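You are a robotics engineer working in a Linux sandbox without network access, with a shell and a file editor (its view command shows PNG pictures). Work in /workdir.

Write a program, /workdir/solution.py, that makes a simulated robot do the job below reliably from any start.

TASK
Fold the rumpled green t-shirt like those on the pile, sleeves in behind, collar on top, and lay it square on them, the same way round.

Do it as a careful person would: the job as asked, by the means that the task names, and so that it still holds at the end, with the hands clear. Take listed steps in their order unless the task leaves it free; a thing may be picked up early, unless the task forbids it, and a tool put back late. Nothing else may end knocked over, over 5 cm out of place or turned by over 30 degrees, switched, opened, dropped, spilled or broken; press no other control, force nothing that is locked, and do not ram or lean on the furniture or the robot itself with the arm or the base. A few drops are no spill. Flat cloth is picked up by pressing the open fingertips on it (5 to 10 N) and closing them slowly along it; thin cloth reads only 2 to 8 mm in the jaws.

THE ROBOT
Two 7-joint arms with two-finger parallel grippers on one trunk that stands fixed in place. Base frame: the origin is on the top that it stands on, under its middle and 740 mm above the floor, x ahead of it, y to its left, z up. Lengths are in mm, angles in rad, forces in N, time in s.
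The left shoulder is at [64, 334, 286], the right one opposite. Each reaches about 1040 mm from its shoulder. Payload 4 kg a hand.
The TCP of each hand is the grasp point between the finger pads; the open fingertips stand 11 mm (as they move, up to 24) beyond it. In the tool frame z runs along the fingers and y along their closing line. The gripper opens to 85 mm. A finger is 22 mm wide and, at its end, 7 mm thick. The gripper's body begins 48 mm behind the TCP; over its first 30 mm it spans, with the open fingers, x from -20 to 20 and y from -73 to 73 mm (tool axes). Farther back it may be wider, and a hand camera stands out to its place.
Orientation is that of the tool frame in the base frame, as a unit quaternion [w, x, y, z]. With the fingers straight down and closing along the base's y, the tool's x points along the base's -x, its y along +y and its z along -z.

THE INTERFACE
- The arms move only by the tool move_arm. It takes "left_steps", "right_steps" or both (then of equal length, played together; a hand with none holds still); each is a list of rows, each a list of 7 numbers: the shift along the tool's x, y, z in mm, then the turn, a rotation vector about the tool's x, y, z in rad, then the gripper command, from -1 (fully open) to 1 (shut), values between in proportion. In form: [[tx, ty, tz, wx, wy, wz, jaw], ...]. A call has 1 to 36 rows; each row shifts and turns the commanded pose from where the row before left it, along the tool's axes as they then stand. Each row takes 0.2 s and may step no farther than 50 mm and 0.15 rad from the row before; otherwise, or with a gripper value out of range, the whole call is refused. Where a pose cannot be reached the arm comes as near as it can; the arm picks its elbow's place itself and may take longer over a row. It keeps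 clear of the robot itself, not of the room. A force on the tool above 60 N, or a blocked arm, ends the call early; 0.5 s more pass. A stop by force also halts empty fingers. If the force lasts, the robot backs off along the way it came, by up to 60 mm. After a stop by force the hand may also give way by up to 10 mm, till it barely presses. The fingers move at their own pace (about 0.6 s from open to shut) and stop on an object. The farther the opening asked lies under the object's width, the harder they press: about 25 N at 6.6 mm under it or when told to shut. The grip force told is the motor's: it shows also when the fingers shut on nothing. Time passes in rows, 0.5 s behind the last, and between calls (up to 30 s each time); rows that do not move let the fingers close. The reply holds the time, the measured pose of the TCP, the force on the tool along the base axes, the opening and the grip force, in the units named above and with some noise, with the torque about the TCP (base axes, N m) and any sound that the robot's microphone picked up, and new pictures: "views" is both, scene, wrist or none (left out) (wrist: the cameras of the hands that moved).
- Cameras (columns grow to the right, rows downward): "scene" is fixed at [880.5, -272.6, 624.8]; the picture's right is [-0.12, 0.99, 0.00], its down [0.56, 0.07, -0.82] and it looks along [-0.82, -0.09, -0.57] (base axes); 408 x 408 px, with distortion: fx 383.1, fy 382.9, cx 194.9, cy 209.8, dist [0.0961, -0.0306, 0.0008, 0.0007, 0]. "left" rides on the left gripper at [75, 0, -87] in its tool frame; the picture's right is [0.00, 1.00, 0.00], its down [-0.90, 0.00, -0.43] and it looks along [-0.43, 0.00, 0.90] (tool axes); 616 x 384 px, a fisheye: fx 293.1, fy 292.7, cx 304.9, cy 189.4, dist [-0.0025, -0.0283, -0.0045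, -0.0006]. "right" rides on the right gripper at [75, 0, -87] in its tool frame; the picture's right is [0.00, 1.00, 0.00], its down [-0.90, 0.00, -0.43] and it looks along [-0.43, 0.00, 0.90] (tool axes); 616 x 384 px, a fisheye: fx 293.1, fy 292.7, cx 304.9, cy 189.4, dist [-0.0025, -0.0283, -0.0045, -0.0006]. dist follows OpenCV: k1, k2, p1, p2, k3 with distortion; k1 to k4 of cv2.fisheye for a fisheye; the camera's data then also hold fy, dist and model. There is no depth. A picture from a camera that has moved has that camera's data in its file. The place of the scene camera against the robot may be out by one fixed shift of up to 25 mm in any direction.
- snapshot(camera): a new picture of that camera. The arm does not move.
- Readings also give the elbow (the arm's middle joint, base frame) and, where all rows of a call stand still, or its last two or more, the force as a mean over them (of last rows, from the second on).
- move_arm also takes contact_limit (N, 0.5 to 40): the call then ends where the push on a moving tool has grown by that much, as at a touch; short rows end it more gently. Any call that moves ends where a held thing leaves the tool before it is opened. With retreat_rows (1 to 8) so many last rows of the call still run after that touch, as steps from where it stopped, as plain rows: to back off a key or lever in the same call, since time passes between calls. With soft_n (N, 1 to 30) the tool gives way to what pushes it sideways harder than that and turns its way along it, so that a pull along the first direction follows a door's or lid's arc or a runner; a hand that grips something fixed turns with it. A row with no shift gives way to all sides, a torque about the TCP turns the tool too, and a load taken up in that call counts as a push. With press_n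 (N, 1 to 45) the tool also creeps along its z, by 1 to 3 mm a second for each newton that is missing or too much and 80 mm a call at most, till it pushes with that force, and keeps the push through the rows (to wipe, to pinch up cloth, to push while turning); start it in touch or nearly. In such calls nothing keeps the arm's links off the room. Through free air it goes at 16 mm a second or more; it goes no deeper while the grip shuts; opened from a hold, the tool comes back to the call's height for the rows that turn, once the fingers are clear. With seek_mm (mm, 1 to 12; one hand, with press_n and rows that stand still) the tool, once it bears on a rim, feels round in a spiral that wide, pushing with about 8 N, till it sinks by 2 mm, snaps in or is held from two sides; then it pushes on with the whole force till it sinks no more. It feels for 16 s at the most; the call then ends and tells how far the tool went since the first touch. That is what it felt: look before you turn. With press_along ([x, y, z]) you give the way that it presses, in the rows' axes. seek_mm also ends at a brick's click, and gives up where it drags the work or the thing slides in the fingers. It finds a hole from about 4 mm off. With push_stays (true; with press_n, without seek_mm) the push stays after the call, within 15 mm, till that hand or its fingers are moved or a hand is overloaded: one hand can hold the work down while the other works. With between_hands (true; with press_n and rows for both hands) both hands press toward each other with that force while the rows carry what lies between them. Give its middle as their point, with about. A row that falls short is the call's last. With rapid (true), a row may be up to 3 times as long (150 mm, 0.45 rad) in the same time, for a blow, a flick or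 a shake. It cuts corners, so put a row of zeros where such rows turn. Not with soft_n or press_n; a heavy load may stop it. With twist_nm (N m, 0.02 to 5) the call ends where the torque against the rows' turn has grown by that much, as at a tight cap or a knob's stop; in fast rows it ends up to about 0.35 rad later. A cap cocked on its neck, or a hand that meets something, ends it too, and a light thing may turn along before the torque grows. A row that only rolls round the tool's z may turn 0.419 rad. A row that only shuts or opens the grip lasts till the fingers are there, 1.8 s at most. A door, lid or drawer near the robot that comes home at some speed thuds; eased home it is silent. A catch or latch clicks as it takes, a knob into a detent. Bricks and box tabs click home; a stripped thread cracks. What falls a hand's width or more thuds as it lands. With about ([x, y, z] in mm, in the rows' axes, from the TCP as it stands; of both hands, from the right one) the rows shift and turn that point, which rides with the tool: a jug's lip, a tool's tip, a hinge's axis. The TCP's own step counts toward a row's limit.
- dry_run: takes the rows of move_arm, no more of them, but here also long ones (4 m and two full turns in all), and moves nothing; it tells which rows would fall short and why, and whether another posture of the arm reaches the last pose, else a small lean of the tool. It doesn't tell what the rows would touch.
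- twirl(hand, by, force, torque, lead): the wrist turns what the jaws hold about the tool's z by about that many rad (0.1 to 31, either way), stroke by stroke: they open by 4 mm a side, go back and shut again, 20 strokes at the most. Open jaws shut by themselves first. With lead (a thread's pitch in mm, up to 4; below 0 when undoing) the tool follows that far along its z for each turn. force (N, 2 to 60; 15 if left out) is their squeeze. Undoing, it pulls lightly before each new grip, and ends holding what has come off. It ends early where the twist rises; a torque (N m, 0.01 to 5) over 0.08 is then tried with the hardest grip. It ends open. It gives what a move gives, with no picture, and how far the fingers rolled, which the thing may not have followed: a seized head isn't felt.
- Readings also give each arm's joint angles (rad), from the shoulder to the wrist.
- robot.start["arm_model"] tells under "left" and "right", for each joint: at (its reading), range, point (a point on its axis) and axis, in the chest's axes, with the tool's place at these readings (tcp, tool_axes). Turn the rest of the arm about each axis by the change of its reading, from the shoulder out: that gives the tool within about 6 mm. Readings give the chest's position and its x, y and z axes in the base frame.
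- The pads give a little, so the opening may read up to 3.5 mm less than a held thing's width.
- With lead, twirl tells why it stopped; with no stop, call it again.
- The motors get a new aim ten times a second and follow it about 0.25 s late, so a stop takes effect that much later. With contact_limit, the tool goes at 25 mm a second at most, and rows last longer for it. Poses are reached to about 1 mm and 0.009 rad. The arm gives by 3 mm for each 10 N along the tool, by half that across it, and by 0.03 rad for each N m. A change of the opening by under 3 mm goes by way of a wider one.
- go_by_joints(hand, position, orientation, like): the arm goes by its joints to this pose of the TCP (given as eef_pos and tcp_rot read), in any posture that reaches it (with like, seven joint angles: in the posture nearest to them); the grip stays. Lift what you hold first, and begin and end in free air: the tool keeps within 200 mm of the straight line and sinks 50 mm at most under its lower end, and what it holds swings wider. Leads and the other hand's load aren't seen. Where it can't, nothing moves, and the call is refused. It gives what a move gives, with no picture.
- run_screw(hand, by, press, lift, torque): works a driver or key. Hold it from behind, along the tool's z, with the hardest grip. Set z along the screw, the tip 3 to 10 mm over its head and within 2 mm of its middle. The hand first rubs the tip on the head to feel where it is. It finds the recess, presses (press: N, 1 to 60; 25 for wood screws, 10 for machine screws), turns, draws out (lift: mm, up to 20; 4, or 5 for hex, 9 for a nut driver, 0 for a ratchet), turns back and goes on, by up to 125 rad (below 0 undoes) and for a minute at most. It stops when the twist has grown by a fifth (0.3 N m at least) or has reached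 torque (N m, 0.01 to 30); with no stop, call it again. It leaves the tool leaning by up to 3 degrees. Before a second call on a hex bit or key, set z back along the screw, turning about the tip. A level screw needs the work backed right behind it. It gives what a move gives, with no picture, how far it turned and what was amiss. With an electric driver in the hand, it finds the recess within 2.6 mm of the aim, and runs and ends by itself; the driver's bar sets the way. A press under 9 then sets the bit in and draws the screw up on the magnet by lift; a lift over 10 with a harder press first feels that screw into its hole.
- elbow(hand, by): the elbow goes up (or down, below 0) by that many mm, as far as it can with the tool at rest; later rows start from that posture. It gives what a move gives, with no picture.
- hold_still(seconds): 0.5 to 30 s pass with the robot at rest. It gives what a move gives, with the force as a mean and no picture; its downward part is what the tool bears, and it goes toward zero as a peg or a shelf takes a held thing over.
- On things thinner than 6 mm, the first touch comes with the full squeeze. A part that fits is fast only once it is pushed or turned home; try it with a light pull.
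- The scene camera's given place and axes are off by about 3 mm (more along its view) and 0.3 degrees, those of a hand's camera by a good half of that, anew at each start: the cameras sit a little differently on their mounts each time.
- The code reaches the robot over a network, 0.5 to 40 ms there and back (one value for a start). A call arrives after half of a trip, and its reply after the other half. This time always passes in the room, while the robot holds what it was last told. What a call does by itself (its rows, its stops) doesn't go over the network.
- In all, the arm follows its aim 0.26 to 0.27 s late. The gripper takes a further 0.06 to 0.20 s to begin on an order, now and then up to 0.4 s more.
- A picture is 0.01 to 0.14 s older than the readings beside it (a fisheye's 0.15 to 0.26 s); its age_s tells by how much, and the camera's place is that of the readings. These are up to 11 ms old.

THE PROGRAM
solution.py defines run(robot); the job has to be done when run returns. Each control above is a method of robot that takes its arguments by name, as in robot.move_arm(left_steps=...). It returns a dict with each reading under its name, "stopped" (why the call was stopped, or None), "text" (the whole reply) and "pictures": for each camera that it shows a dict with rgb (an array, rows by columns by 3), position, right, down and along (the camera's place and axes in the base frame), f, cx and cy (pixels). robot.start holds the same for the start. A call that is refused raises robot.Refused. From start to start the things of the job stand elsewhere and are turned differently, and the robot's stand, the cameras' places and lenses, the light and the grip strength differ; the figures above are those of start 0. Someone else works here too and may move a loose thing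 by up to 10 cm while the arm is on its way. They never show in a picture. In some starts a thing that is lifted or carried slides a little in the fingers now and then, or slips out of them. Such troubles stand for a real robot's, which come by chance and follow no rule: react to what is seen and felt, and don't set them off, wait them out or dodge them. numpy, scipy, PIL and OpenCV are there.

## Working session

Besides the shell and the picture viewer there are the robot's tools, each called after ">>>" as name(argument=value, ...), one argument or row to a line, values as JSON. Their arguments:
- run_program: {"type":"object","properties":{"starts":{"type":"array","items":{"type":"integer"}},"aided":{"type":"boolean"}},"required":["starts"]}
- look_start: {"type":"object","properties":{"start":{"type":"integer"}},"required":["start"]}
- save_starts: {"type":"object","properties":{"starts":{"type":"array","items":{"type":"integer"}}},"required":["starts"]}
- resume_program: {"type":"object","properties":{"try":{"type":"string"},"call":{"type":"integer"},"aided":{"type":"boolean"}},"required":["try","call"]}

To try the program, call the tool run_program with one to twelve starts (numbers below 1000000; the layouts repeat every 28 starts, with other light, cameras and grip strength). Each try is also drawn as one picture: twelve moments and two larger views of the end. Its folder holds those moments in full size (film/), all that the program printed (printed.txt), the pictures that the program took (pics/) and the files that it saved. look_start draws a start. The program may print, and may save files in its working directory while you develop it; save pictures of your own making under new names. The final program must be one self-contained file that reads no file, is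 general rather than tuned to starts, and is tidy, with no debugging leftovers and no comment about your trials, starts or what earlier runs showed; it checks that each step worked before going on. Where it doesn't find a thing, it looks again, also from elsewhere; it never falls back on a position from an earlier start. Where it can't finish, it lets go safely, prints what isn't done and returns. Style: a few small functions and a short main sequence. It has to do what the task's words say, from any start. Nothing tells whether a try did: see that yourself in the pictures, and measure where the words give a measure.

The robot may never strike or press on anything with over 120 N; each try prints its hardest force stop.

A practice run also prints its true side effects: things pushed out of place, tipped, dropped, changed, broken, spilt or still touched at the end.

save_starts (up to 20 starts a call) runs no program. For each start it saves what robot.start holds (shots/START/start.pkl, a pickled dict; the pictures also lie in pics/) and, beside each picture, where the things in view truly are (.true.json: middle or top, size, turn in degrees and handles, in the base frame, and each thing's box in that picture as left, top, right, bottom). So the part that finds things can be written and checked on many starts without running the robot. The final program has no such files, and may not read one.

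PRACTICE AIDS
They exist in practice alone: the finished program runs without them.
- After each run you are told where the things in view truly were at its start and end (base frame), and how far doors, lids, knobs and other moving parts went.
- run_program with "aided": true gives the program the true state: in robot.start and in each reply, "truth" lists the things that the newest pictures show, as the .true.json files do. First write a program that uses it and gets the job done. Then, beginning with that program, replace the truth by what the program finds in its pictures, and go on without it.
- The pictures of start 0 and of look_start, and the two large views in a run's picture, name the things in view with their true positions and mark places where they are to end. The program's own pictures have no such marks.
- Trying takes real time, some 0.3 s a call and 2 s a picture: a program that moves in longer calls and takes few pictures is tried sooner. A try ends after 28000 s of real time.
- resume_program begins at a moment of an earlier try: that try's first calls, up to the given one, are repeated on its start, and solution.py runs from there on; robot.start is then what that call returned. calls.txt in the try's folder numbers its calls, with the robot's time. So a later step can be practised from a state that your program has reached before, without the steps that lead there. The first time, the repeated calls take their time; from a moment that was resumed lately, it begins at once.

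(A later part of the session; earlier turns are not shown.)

View /tmp/e.png

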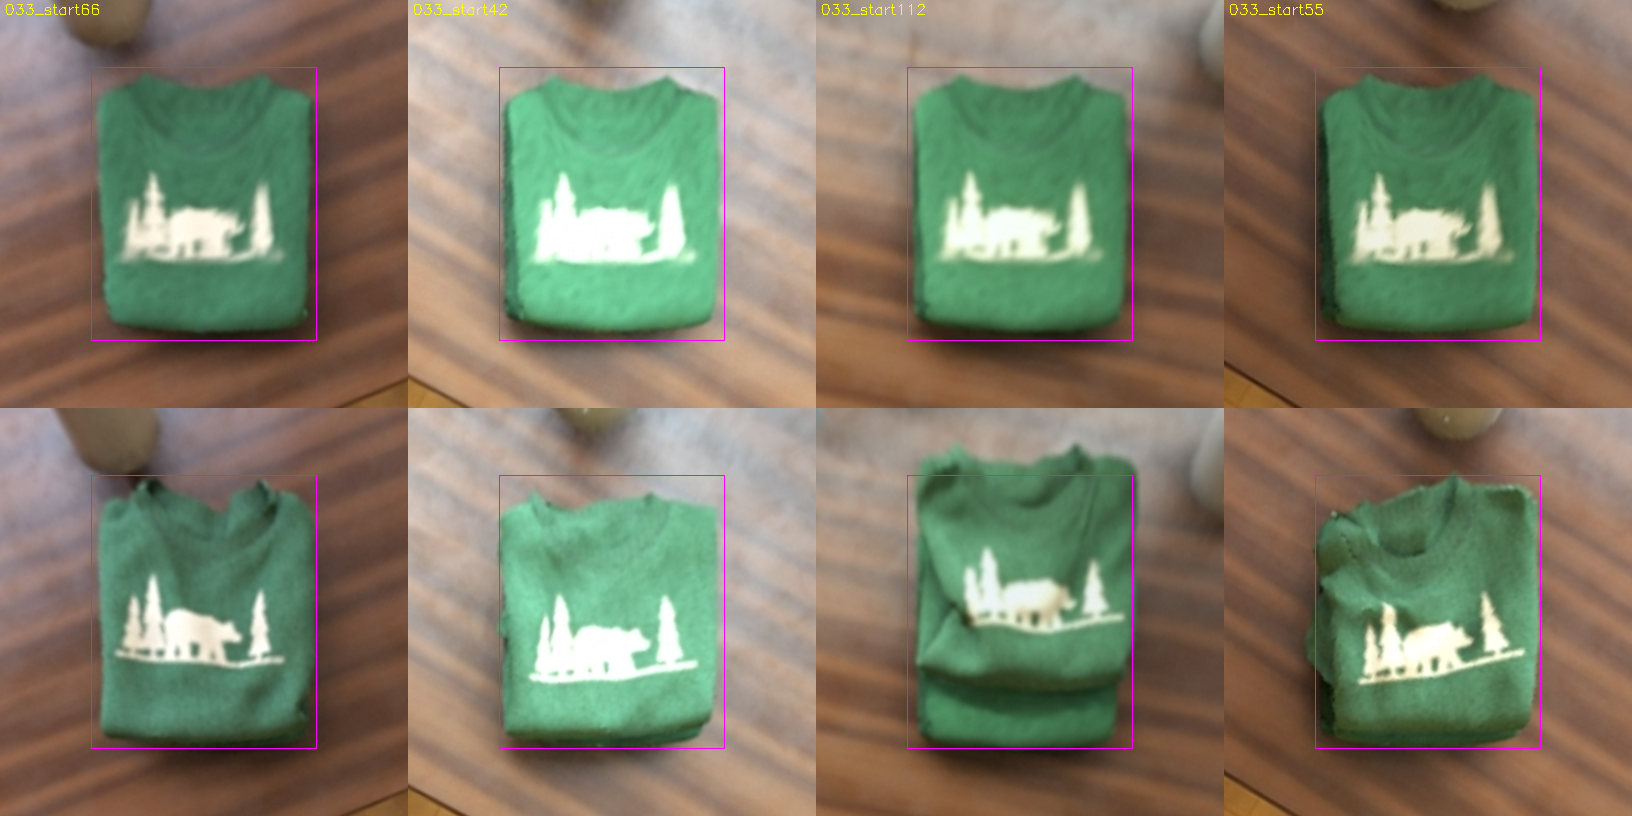

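View /tmp/e2.png

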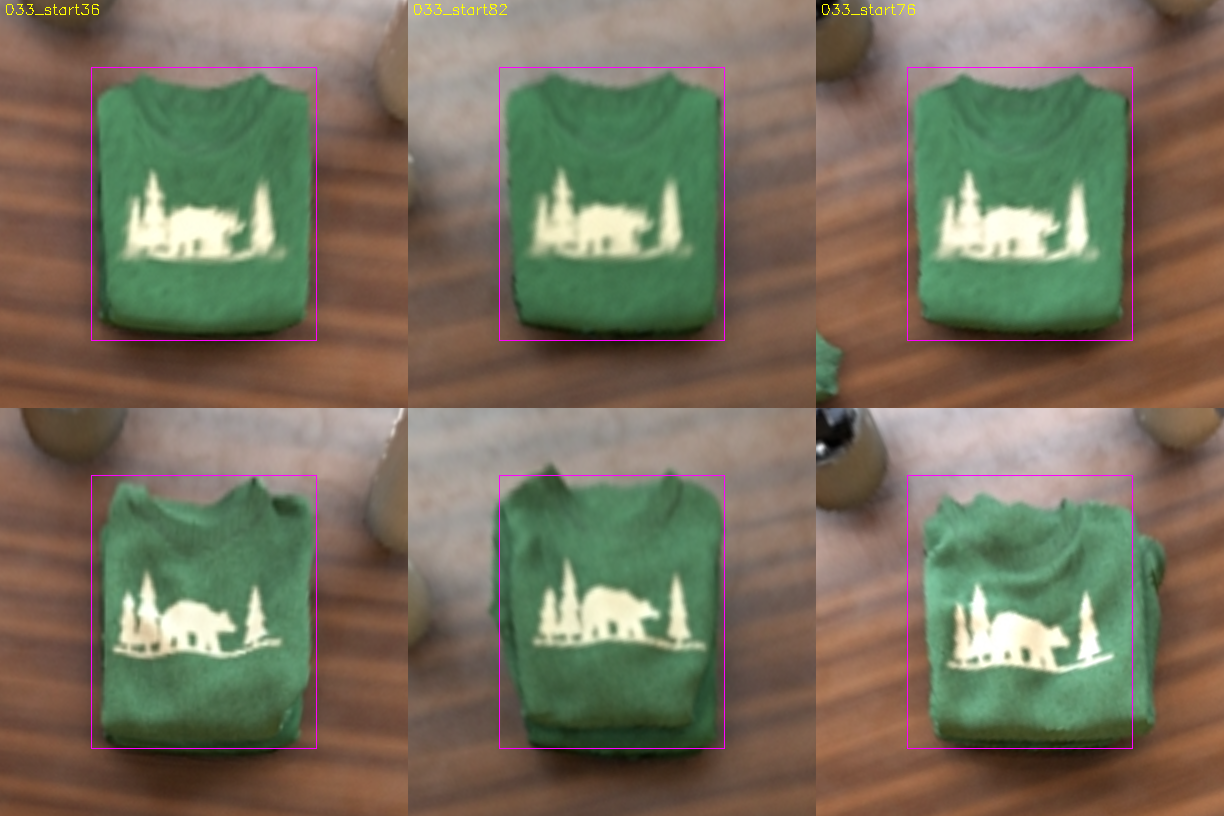

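```bash
cd /workdir; for s in 112 76 68; do echo == $s; cat runs/033_start$s/printed.txt; done; ls runs/033_start112 runs/033_start112/pics; cat dev/mont.py; cat dev/ev2.py
```

```text
== 112
[4] v01_pile [270.1 144.9] out 9.3 [204.6 217.1] print [291.8 150.7] 3852
[7] v02_shirt0 34k miss 13.9/28/21 ang 274 print 0  -> drag_out r(248,-214) w5.1
[19] v03_shirt0 57k miss 12.8/27/8 ang 193 print 0  -> open_out l(315,-87) w5.9 r(366,-448) w6.8
[31] v04_shirt0 52k miss 15.1/31/8 ang 188 print 0  -> shift_grip l(148,-78) w6.2 r(268,-315) w6.1
[43] v05_shirt0 134k miss 9.2/5/22 ang 72 print 3688  -> turn_over l(454,-186) w4.8 r(360,-490) w3.1
[55] v06_shirt0 120k miss 10.0/3/9 ang 85 print 0  -> turn_over l(386,-120) w3.8 r(347,-453) w4.3
[67] v07_shirt0 137k miss 6.7/4/6 ang 86 print 3736  -> fold_near_side l(386,-96) w3.0 r(376,-461) w5.7
[79] v08_shirt1 111k miss 6.0/4/7 ang 88 print 0  -> fold_far_side l(442,-190) w4.2 r(363,-498) w3.2
[89] v09_shirt2 76k miss 4.4/3/5 ang 92 print 0  -> lay_on_pile[92] v10_pile [268.2 153.6] out 11.1 [180.2 215.5] print [291.7 149.6] 3804
 w [6.8, 4.8] l(166,-140) w6.8 r(312,-136) w4.8
[123] v11_pile [254.2 155.9] out 11.0 [185.3 255.4] print [257.3 155.8] 3436
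SQUARE False
Done: the shirt lies folded on the pile.
== 76
[4] v01_pile [246.2 114.6] out -24.4 [196.8 227.3] print [261.4  97.6] 4884
  pile followed to [247.7  98.3] [202.4 211.1]
[7] v02_shirt0 33k miss 14.5/30/20 ang 287 print 0  -> drag_out r(204,-326) w2.8
[19] v03_shirt0 60k miss 11.8/21/8 ang 186 print 0  -> open_out l(325,-103) w5.4 r(375,-491) w6.1
[31] v04_shirt0 58k miss 14.6/26/8 ang 183 print 0  -> shift_grip l(152,-111) w6.2 r(258,-429) w6.5
[43] v05_shirt0 77k miss 14.1/14/40 ang 15 print 4620  -> shift_grip l(148,-147) w3.0 r(333,-299) w2.3
[55] v06_shirt0 125k miss 9.5/13/3 ang 85 print 2240  -> turn_over l(454,-152) w3.2 r(422,-475) w3.4
[67] v07_shirt0 129k miss 9.7/5/9 ang 82 print 0  -> turn_over l(432,-168) w4.4 r(378,-499) w2.1
[79] v08_shirt0 136k miss 7.3/5/8 ang 85 print 4472  -> fold_near_side l(394,-132) w3.4 r(385,-488) w6.0
[91] v09_shirt1 117k miss 6.7/7/3 ang 90 print 0  -> fold_far_side l(448,-204) w3.2 r(400,-512) w3.0
[101] v10_shirt2 76k miss 4.7/4/8 ang 97 print 0  -> lay_on_pile[104] v11_pile [246.3 116.3] out -20.3 [179.  214.8] print [262.4  98.2] 4492
 w [4.4, 7.8] l(167,-160) w4.4 r(312,-143) w7.8
[135] v12_pile [259.2 127.5] out -23.7 [201.  210.6] print [266.2 106.7] 4484
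SQUARE False
Done: the shirt lies folded on the pile.
== 68
[4] v01_pile [286.9 141.2] out -25.5 [197. 224.] print [298.  122.3] 4616
  pile followed to [285.7 123.8] [193.9 211.7]
[7] v02_shirt0 35k miss 14.4/12/37 ang 83 print 0  -> drag_out r(180,-434) w12.1
[19] v03_shirt0 76k miss 9.9/11/8 ang 186 print 0  -> open_out l(317,-89) w3.0 r(354,-472) w5.6
[31] v04_shirt0 114k miss 10.5/12/3 ang 7 print 0  -> shift_grip l(411,-114) w2.8 r(446,-364) w4.1
[43] v05_shirt0 126k miss 8.6/10/2 ang 2 print 4368  -> shift_grip l(166,-170) w5.8 r(448,-125) w4.7
[55] v06_shirt0 117k miss 11.5/8/40 ang 277 print 0  -> drag_back r(129,-152) w4.5
[67] v07_shirt0 51k miss 12.5/14/15 ang 9 print 0  -> open_out l(479,-293) w8.2 r(317,-597) w5.3
[79] v08_shirt0 43k miss 14.5/19/13 ang 287 print 0  -> shift_grip l(208,-53) w3.6 r(213,-285) w5.4
[91] v09_shirt0 64k miss 13.4/23/8 ang 193 print 0  -> shift_grip l(153,-151) w4.5 r(281,-425) w3.2
[103] v10_shirt0 115k miss 12.4/6/13 ang 66 print 0  -> turn_over l(440,-208) w6.1 r(288,-502) w3.3
[115] v11_shirt0 125k miss 11.4/9/29 ang 81 print 2460  -> turn_over l(432,-150) w5.0 r(385,-430) w2.8
[127] v12_shirt0 129k miss 10.5/13/13 ang 82 print 0  -> turn_over l(424,-154) w4.8 r(377,-461) w3.0
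[139] v13_shirt0 125k miss 11.1/13/24 ang 80 print 3492  -> turn_over l(422,-162) w4.9 r(367,-451) w2.8
[151] v14_shirt0 128k miss 10.6/13/14 ang 81 print 0  -> turn_over l(424,-164) w5.3 r(367,-465) w2.9
[163] v15_shirt0 126k miss 11.2/10/30 ang 80 print 3772  -> drag_back r(108,-453) w2.8
Not done: the shirt could not be folded and laid on the pile
runs/033_start112:
calls.txt
film
film.png
moves.txt
pics
printed.txt
solution.py
v01_pile.png
v02_shirt0.png
v03_shirt0.png
v04_shirt0.png
v05_shirt0.png
v06_shirt0.png
v07_shirt0.png
v08_shirt1.png
v09_shirt2.png
v10_pile.png
v11_pile.png

runs/033_start112/pics:
000_left.json
000_left.png
000_right.json
000_right.png
000_scene.json
000_scene.png
005_left.json
005_left.png
005_right.json
005_right.png
010_left.json
010_left.png
010_right.json
010_right.png
027_left.json
027_left.png
027_right.json
027_right.png
035_scene.json
035_scene.png
043_left.json
043_left.png
043_right.json
043_right.png
053_scene.json
053_scene.png
061_left.json
061_left.png
061_right.json
061_right.png
068_scene.json
068_scene.png
075_left.json
075_left.png
075_right.json
075_right.png
083_scene.json
083_scene.png
090_left.json
090_left.png
090_right.json
090_right.png
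097_scene.json
097_scene.png
104_left.json
104_left.png
104_right.json
104_right.png
110_left.json
110_left.png
110_right.json
110_right.png
110_scene.json
110_scene.png
115_left.json
115_left.png
115_right.json
115_right.png
119_left.json
119_left.png
119_right.json
119_right.png
123_left.json
123_left.png
123_right.json
123_right.png
123_scene.json
123_scene.png
124_left.json
124_left.png
124_right.json
124_right.png
124_scene.json
124_scene.png
125_left.json
125_left.png
125_right.json
125_right.png
125_scene.json
125_scene.png
126_left.json
126_left.png
126_right.json
126_right.png
126_scene.json
126_scene.png
127_left.json
127_left.png
127_right.json
127_right.png
127_scene.json
127_scene.png
128_left.json
128_left.png
128_right.json
128_right.png
128_scene.json
128_scene.png
129_left.json
129_left.png
129_right.json
129_right.png
129_scene.json
129_scene.png
130_left.json
130_left.png
130_right.json
130_right.png
130_scene.json
130_scene.png
131_left.json
131_left.png
131_right.json
131_right.png
131_scene.json
131_scene.png
132_left.json
132_left.png
132_right.json
132_right.png
132_scene.json
132_scene.png
153_left.json
153_left.png
153_right.json
153_right.png
import sys, cv2, numpy as np
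# usage: mont.py out cols scale files...
out,cols,scale=sys.argv[1],int(sys.argv[2]),float(sys.argv[3])
ims=[]
for f in sys.argv[4:]:
    im=cv2.imread(f)
    if im is None: continue
    im=cv2.resize(im,None,fx=scale,fy=scale,interpolation=cv2.INTER_CUBIC if scale>1 else cv2.INTER_AREA)
    p=f.split('/'); lab=(p[1] if p[0]=='runs' else '')+' '+p[-1][:-4]
    cv2.putText(im,lab,(3,14),0,0.45,(0,0,0),3);cv2.putText(im,lab,(3,14),0,0.45,(0,255,255),1)
    ims.append(im)
H=max(i.shape[0] for i in ims);W=max(i.shape[1] for i in ims)
rows=(len(ims)+cols-1)//cols
M=np.zeros((rows*H,cols*W,3),np.uint8)
for k,im in enumerate(ims):
    r,c=divmod(k,cols); M[r*H:r*H+im.shape[0],c*W:c*W+im.shape[1]]=im
cv2.imwrite(out,M)
import sys,glob,json; sys.path.insert(0,'/workdir/dev')
exec(open('/workdir/dev/main.py').read())
def load(f):
    d=json.load(open(f[:-4]+'.json')); d={k:np.array(v) if isinstance(v,list) else v for k,v in d.items()}; d['rgb']=cv2.imread(f)[...,::-1].copy(); return d
_outline=outline
def farfit(view,patch):
    global outline
    def outline(f):
        p=_outline(0); return p[(p[:,1]>-55)]
    s=Shirt(view,patch,1,999); outline=_outline; return s
def tile(pics,s,k=1.0):
    v,u=np.meshgrid(np.arange(-40,480,1/k),np.arange(-170,270,1/k)); P=s.origin+v[...,None]*s.along+u[...,None]*s.across
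    im=cv2.remap(View(pics).rgb,((P[...,1]-CORNER[1])/CELL).astype('f'),((P[...,0]-CORNER[0])/CELL).astype('f'),cv2.INTER_CUBIC)
    for uu in (-90,0,90): im[int((170+uu)*k),::4]=(255,0,255)
    return im
tiles=[]
for r in sys.argv[2:]:
    fs=[f for f in sorted(glob.glob(r+'/pics/*_left.png'))]
    import os; hi=[f for f in fs if os.path.exists(f.replace('left','right')) and not os.path.exists(f.replace('left','scene'))]
    P=[[load(f),load(f.replace('left','right'))] for f in hi[-5:-2]]
    V=[View(p) for p in P]; pa=[min(v.patches(),key=lambda p:GRID[p][:,1].mean()) for v in V]
    s0=Shirt(V[0],pa[0],0,999); s1=farfit(V[1],pa[1]); vs=(40,130,220,300,370)
    print(r[5:],'miss %.1f ang %.0f'%(s1.miss,np.degrees(s1.angle)),'near',[int(s1.sides(v)[0]) for v in vs],end=' ')
    s1.patch=pa[2]; print('strip',[tuple(map(int,s1.sides(v))) for v in vs],'ends',[int(s1.ends(u)[1]) for u in (-75,75)])
    t=np.vstack([tile(P[0],s0),tile(P[1],s1),tile(P[2],s1)]); cv2.putText(t,r[5:],(4,14),0,0.5,(255,255,0),1); tiles.append(t)
cv2.imwrite(sys.argv[1],cv2.resize(np.hstack(tiles)[...,::-1],None,fx=0.65,fy=0.65,interpolation=cv2.INTER_AREA))
```

```bash
cd /workdir; tail -32 runs/033_start112/moves.txt | cut -c1-260
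```

```text
92 move_ 2 rt6 t288.6  l [443 131 424] w85.2 F[-0.1  0.3 -0.4] q[ 0.4  0.4 -0.   1.  -0.1  1.8 -0.5] e[205 269 678] r [ 443 -169  424] w84.7 F[-0.3  0.2  1.2] q[ 0.3  0.3 -0.   1.1 -0.   1.8 -0.4] e[ 193 -289  682]
93 go_by 0 rt4 t293.4  l [ 162 -105  133] w85.2 F[-0.2  0.2 -0.1] q[ 1.4  0.4  0.   1.9  0.2  0.6 -1.6] e[ 90 150 663]
94 go_by 0 rt3 t296.6  r [314 -99 133] w84.7 F[ 0.   0.  -0.1] q[ 0.7  0.5 -0.   1.9  0.   1.  -0.7] e[ 200 -211  666]
95 move_ 3 rt8 t297.8  l [ 163 -107   34] w62.3 F[-0.5  0.6 -0.5] q[ 1.5  0.7  0.1  2.   0.2  0.3 -1.6] e[ 92  76 620] r [ 315 -101   35] w66.0 F[-0.5  0.4  0.3] q[ 0.7  0.7 -0.   2.   0.1  0.7 -0.7] e[ 256 -160  620]
96 move_ 13 rt44 t301.1  l [ 166 -140   27] w6.8 F[0.4 1.3 7. ] q[ 1.5  0.7  0.1  1.9  0.2  0.3 -1.6] e[ 95  56 606] r [ 315 -133   29] w4.8 F[-0.9  1.6  9.3] q[ 0.7  0.7 -0.   2.1  0.1  0.6 -0.7] e[ 262 -174  620]
97 move_ 13 rt46 t304.4  l [271 -43 447] w3.9 F[0.5 0.3 0.1] q[ 1.1  0.2 -0.   1.2  0.1  1.7 -0.7] e[106 253 695] r [405 -98 446] w4.4 F[0.4 0.5 0.2] q[ 0.5  0.3  0.   1.  -0.1  1.9 -0.9] e[ 177 -268  686]
98 move_ 11 rt36 t307.2  l [284 231 464] w3.9 F[0.8 1.  0.1] q[ 0.8 -0.2  0.4  1.5 -0.   1.7  0.9] e[  3 404 695] r [314  89 464] w4.4 F[-0.2 -0.7  0.3] q[ 1.   0.4  0.1  0.9 -0.2  1.8 -2.3] e[ 151 -194  676]
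99 move_ 9 rt35 t309.6  l [185 212 459] w3.9 F[ 0.9  0.3 -0.1] q[ 0.8 -0.4  0.1  1.7 -0.   1.8  0.6] e[-48 453 672] r [212  68 460] w4.4 F[ 0.1  0.8 -0.1] q[ 1.2  0.2  0.1  1.1 -0.1  1.7 -2.5] e[  95 -254  698]
100 move_ 12 rt51 t312.7  l [384 251 257] w3.9 F[ 0.6  0.1 -0.3] q[ 0.7  0.1  0.6  2.  -0.2  1.1  1.4] e[ 96 307 706] r [412 108 258] w4.4 F[-0.6  0.3  0.2] q[ 0.9  0.6  0.1  1.2 -0.2  1.3 -2.1] e[ 207 -152  636]
101 move_ 10 rt56 t315.5  l [209 218  89] w3.9 F[1.6 0.  0.3] q[ 0.5  0.4  0.5  2.4 -0.6  0.8  1.8] e[211 244 669] r [232  70  89] w4.4 F[2.1 0.2 2.3] q[ 1.1  0.6  0.   1.9 -0.3  0.6 -2.2] e[ 165 -136  646]
102 move_ 2 rt25 t316.6  l [209 218  88] w26.2 F[ 0.1 -0.5 -0.5] q[ 0.5  0.4  0.5  2.4 -0.6  0.8  1.8] e[210 247 671] r [232  70  88] w26.5 F[ 0.  -0.8 -0.5] q[ 1.1  0.6  0.   1.9 -0.3  0.6 -2.2] e[ 165 -135  643]
103 move_ 2 rt20 t317.8  l [165 208  90] w26.2 F[ 0.1 -0.2  0.2] q[ 0.5  0.5  0.4  2.4 -0.6  0.9  1.8] e[251 237 645] r [184  64  92] w26.5 F[-0.8 -0.1  1. ] q[ 1.   0.6 -0.1  1.9 -0.4  0.8 -2.2] e[ 184 -134  639]
104 move_ 5 rt25 t319.6  l [256 224 194] w26.2 F[-0.4  0.  -0.3] q[ 0.8 -0.1  0.4  2.4 -0.1  0.8  1.1] e[ 31 367 706] r [283  82 195] w26.5 F[-0.1  0.6 -0.7] q[ 1.1  0.4  0.1  1.7 -0.2  0.9 -2.3] e[ 150 -181  669]
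105 go_by 0 rt4 t325.8  r [ 440 -166  424] w26.5 F[-0.6  0.  -0.2] q[ 0.4  0.2 -0.   1.2  0.   1.7 -0.4] e[ 156 -296  695]
106 go_by 0 rt5 t332.3  l [248 149 196] w26.2 F[-0.4 -0.2  0. ] q[ 0.9  0.   0.1  2.2  0.   0.9 -1. ] e[ 77 319 706]
107 move_ 2 rt1 t334.0  l [248 150 196] w85.1 F[-0.8  0.6  0.4] q[ 0.9  0.   0.1  2.2 -0.   0.9 -1. ] e[ 77 319 706]
108 move_ 5 rt6 t335.6  l [191 138  74] w85.1 F[-0.3 -1.1  0.7] q[ 0.7  0.4 -0.1  2.4 -0.2  0.4 -0.8] e[184 232 678]
109 move_ 9 rt27 t337.9  l [191 139  67] w85.1 F[-0.3 -1.1  2.7] q[ 0.7  0.4 -0.1  2.4 -0.2  0.4 -0.8] e[193 226 672]
110 move_ 2 rt10 t338.9  l [188 138 115] w85.1 F[ 0.1 -0.4 -0.1] q[ 1.   0.2  0.   2.4 -0.   0.5 -1.1] e[108 268 698]
111 move_ 4 rt9 t340.2  l [240 148  74] w85.1 F[ 0.1 -0.2  0.1] q[ 0.8  0.4  0.   2.4 -0.1  0.4 -0.9] e[167 224 680]
112 move_ 9 rt27 t342.6  l [240 148  66] w85.1 F[ 0.6 -0.7  1.7] q[ 0.8  0.4  0.   2.4 -0.1  0.3 -0.9] e[175 218 675]
113 move_ 2 rt10 t343.5  l [241 150 116] w85.1 F[-0.1  0.3  0.3] q[ 0.9  0.2  0.1  2.4 -0.   0.5 -1. ] e[127 263 696]
114 move_ 4 rt6 t344.9  l [293 158  73] w85.1 F[0.  0.1 0.2] q[ 0.7  0.4  0.1  2.3 -0.1  0.4 -0.7] e[194 229 672]
115 move_ 9 rt26 t347.2  l [293 158  65] w85.1 F[-0.4 -0.2  2.6] q[ 0.7  0.4  0.1  2.3 -0.1  0.4 -0.7] e[202 222 668]
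116 move_ 2 rt9 t348.2  l [292 159 114] w85.1 F[-0.6 -0.5 -0.1] q[ 0.7  0.3  0.1  2.3 -0.   0.6 -0.8] e[153 258 690]
117 move_ 4 rt3 t349.5  l [348 169  75] w85.1 F[-0.7 -0.3 -0.3] q[ 0.6  0.5  0.1  2.2 -0.1  0.5 -0.6] e[220 232 663]
118 move_ 9 rt2 t351.9  l [348 169  59] w85.1 F[-0.7  0.1 -0.3] q[ 0.6  0.5  0.1  2.2 -0.1  0.4 -0.6] e[233 228 654]
119 move_ 2 rt1 t352.8  l [346 169 117] w85.1 F[0.  0.1 0.4] q[ 0.6  0.3  0.1  2.2 -0.1  0.6 -0.6] e[181 253 681]
120 move_ 3 rt1 t353.9  l [348 167 215] w85.1 F[ 0.6 -0.2 -0.8] q[ 0.6  0.2  0.1  2.  -0.   1.  -0.7] e[120 295 700]
121 go_by 0 rt2 t357.2  l [443 154 424] w85.1 F[-0.4 -1.7  0.6] q[ 0.4  0.3  0.   1.1 -0.   1.8 -0.4] e[197 282 678]
122 go_by 0 rt2 t358.4  r [ 443 -147  424] w26.5 F[-0.8  0.4  0.4] q[ 0.4  0.4 -0.   1.  -0.   1.8 -0.4] e[ 197 -279  681]
123 move_ 2 rt4 t359.9  l [443 154 424] w85.1 F[-0.3  0.6  0.2] q[ 0.4  0.3  0.   1.1 -0.   1.8 -0.4] e[195 279 683] r [ 443 -147  424] w85.1 F[ 0.5  0.4 -0.1] q[ 0.4  0.4 -0.   1.  -0.   1.8 -0.4] e[ 197 -279  681]
```

```bash
cd /workdir; for s in 112 76; do ls runs/033_start$s/pics/*_scene.png | tail -10 | xargs python3 dev/mont.py /tmp/s$s.png 5 0.95; done; python3 dev/ev2.py /tmp/f.png runs/033_start{66,42,112,55,36,82,76}
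```

```text
033_start66 miss 3.9 ang 88 near [-86, -94, -103, -105, -111] strip [(-82, 89), (-96, 80), (-113, 68), (-121, 61), (-138, 54)] ends [420, 203]
033_start42 miss 3.2 ang 87 near [-90, -95, -102, -113, -117] strip [(-88, 91), (-93, 86), (-102, 75), (-113, 69), (-117, 69)] ends [428, 371]
033_start112 miss 4.3 ang 87 near [-77, -87, -96, -101, -107] strip [(-73, 99), (-83, 91), (-96, 84), (-103, 77), (-111, 75)] ends [426, 422]
033_start55 miss 4.1 ang 88 near [-90, -98, -103, -113, -117] strip [(-84, 93), (-96, 84), (-103, 74), (-111, 73), (-115, 74)] ends [424, 415]
033_start36 miss 4.8 ang 87 near [-81, -88, -103, -108, -116] strip [(-79, 95), (-88, 86), (-103, 79), (-110, 72), (-118, 64)] ends [434, 353]
033_start82 miss 3.7 ang 89 near [-89, -96, -100, -109, -114] strip [(-85, 88), (-92, 85), (-102, 80), (-109, 74), (-116, 75)] ends [437, 427]
033_start76 miss 3.9 ang 88 near [-94, -96, -105, -109, -115] strip [(-86, 92), (-98, 83), (-113, 68), (-127, 58), (-136, 54)] ends [426, 208]
```

View /tmp/s112.png

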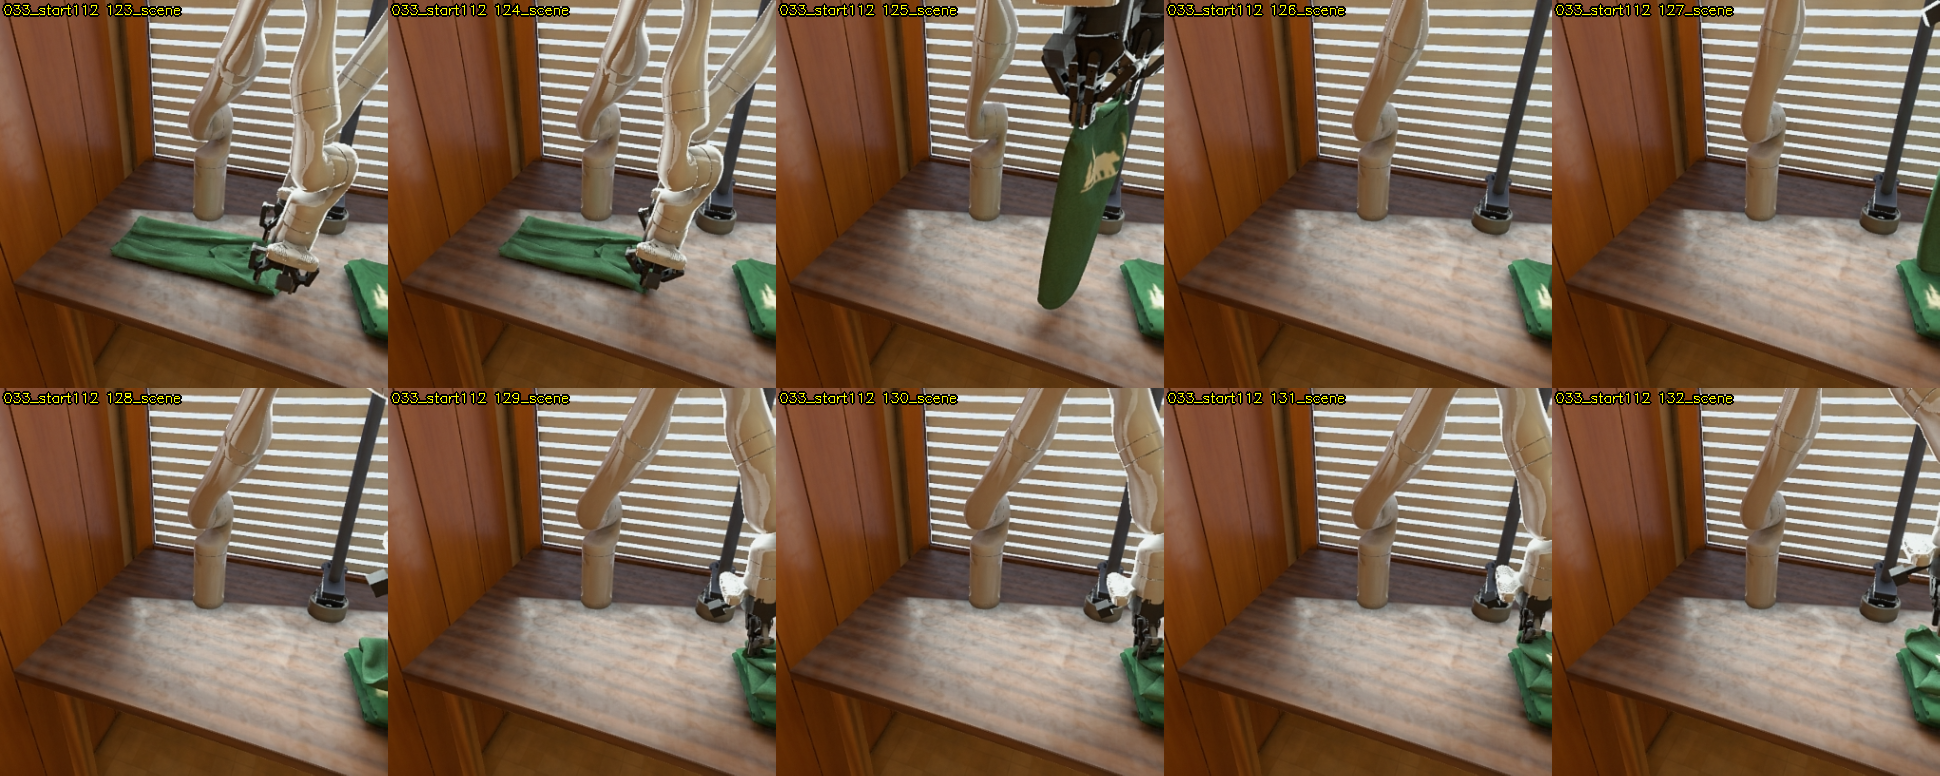

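View /tmp/s76.png

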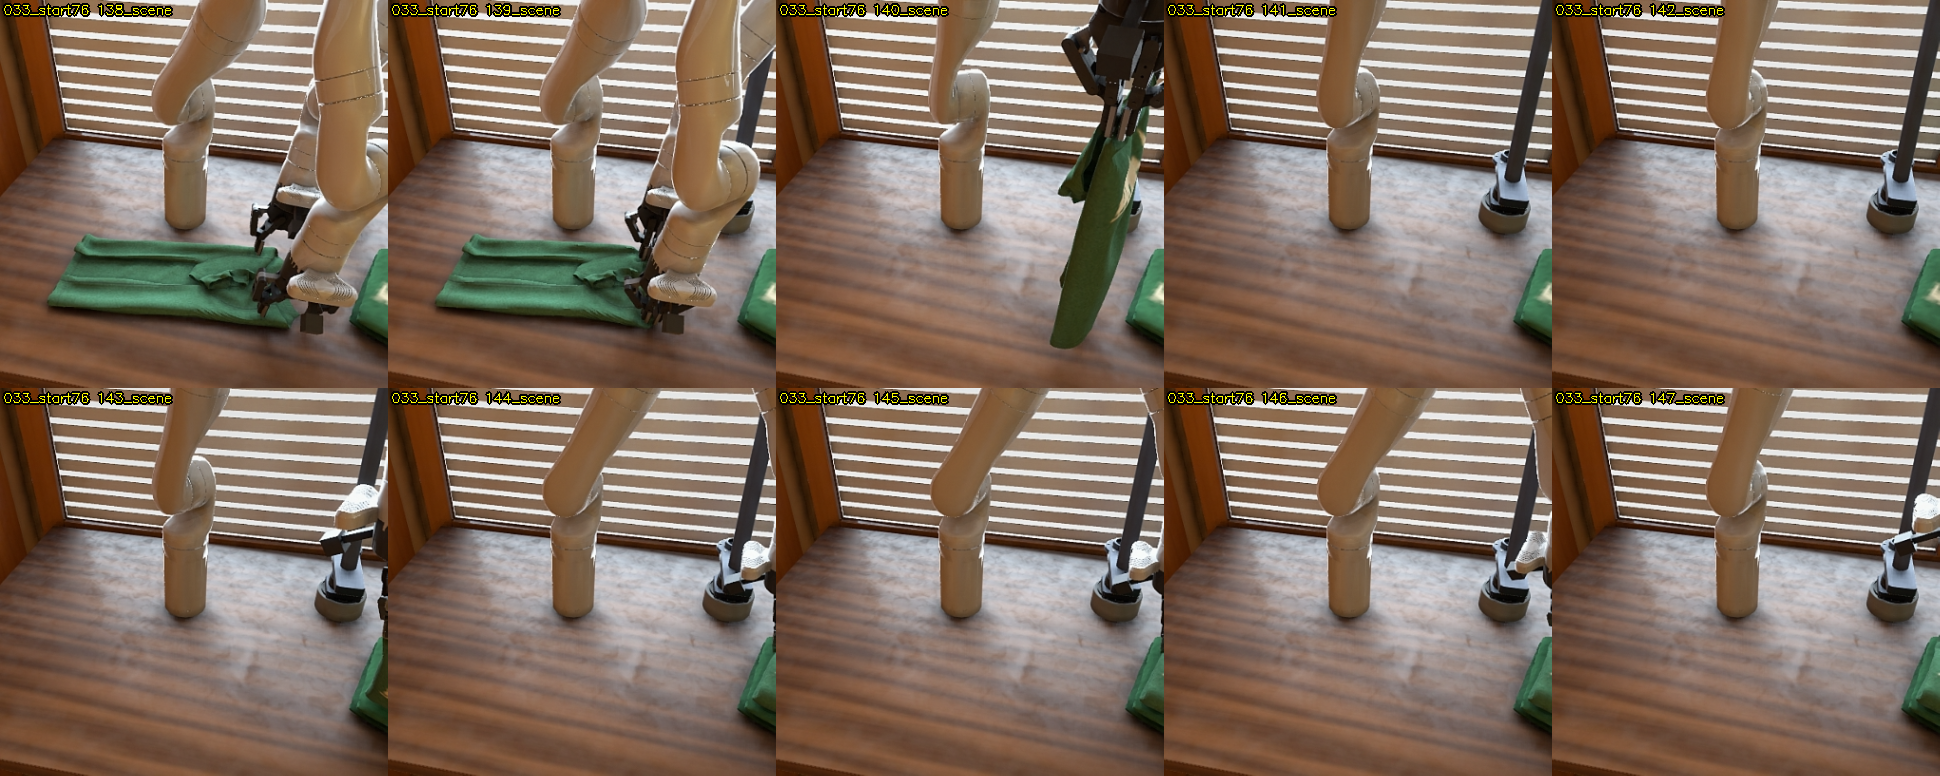

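View /tmp/f.png

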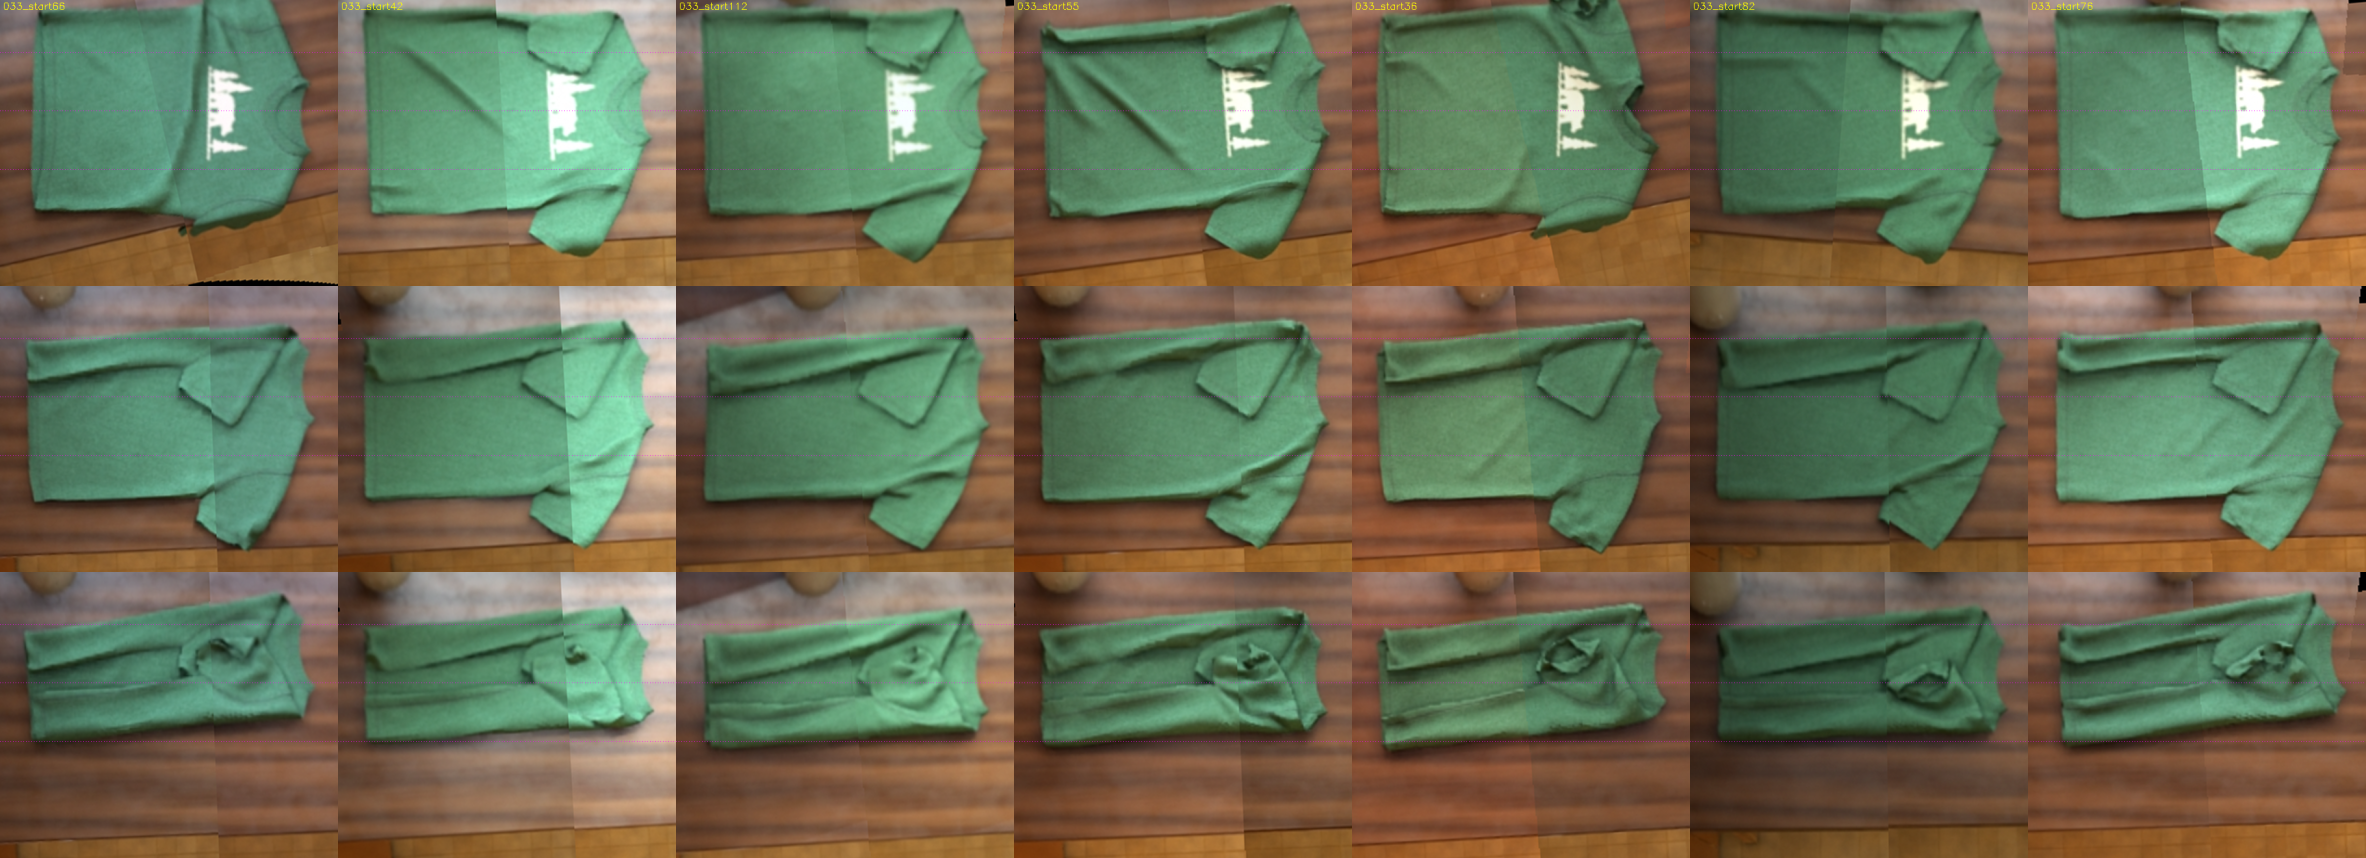

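```bash
cd /workdir; python3 dev/mont.py /tmp/a.png 4 0.75 runs/033_start112/pics/{125,126,127,128}_left.png runs/033_start112/pics/{125,126,127,128}_right.png runs/033_start76/pics/{140,141,142,143}_left.png runs/033_start76/pics/{140,141,142,143}_right.png;  python3 dev/mont.py /tmp/b.png 5 0.5 runs/033_start68/v*shirt*.png; ls runs/033_start112/film
```

```text
00_0s.png
01_25s.png
02_61s.png
03_87s.png
04_111s.png
05_143s.png
06_191s.png
07_245s.png
08_297s.png
09_307s.png
10_318s.png
11_360s.png
```

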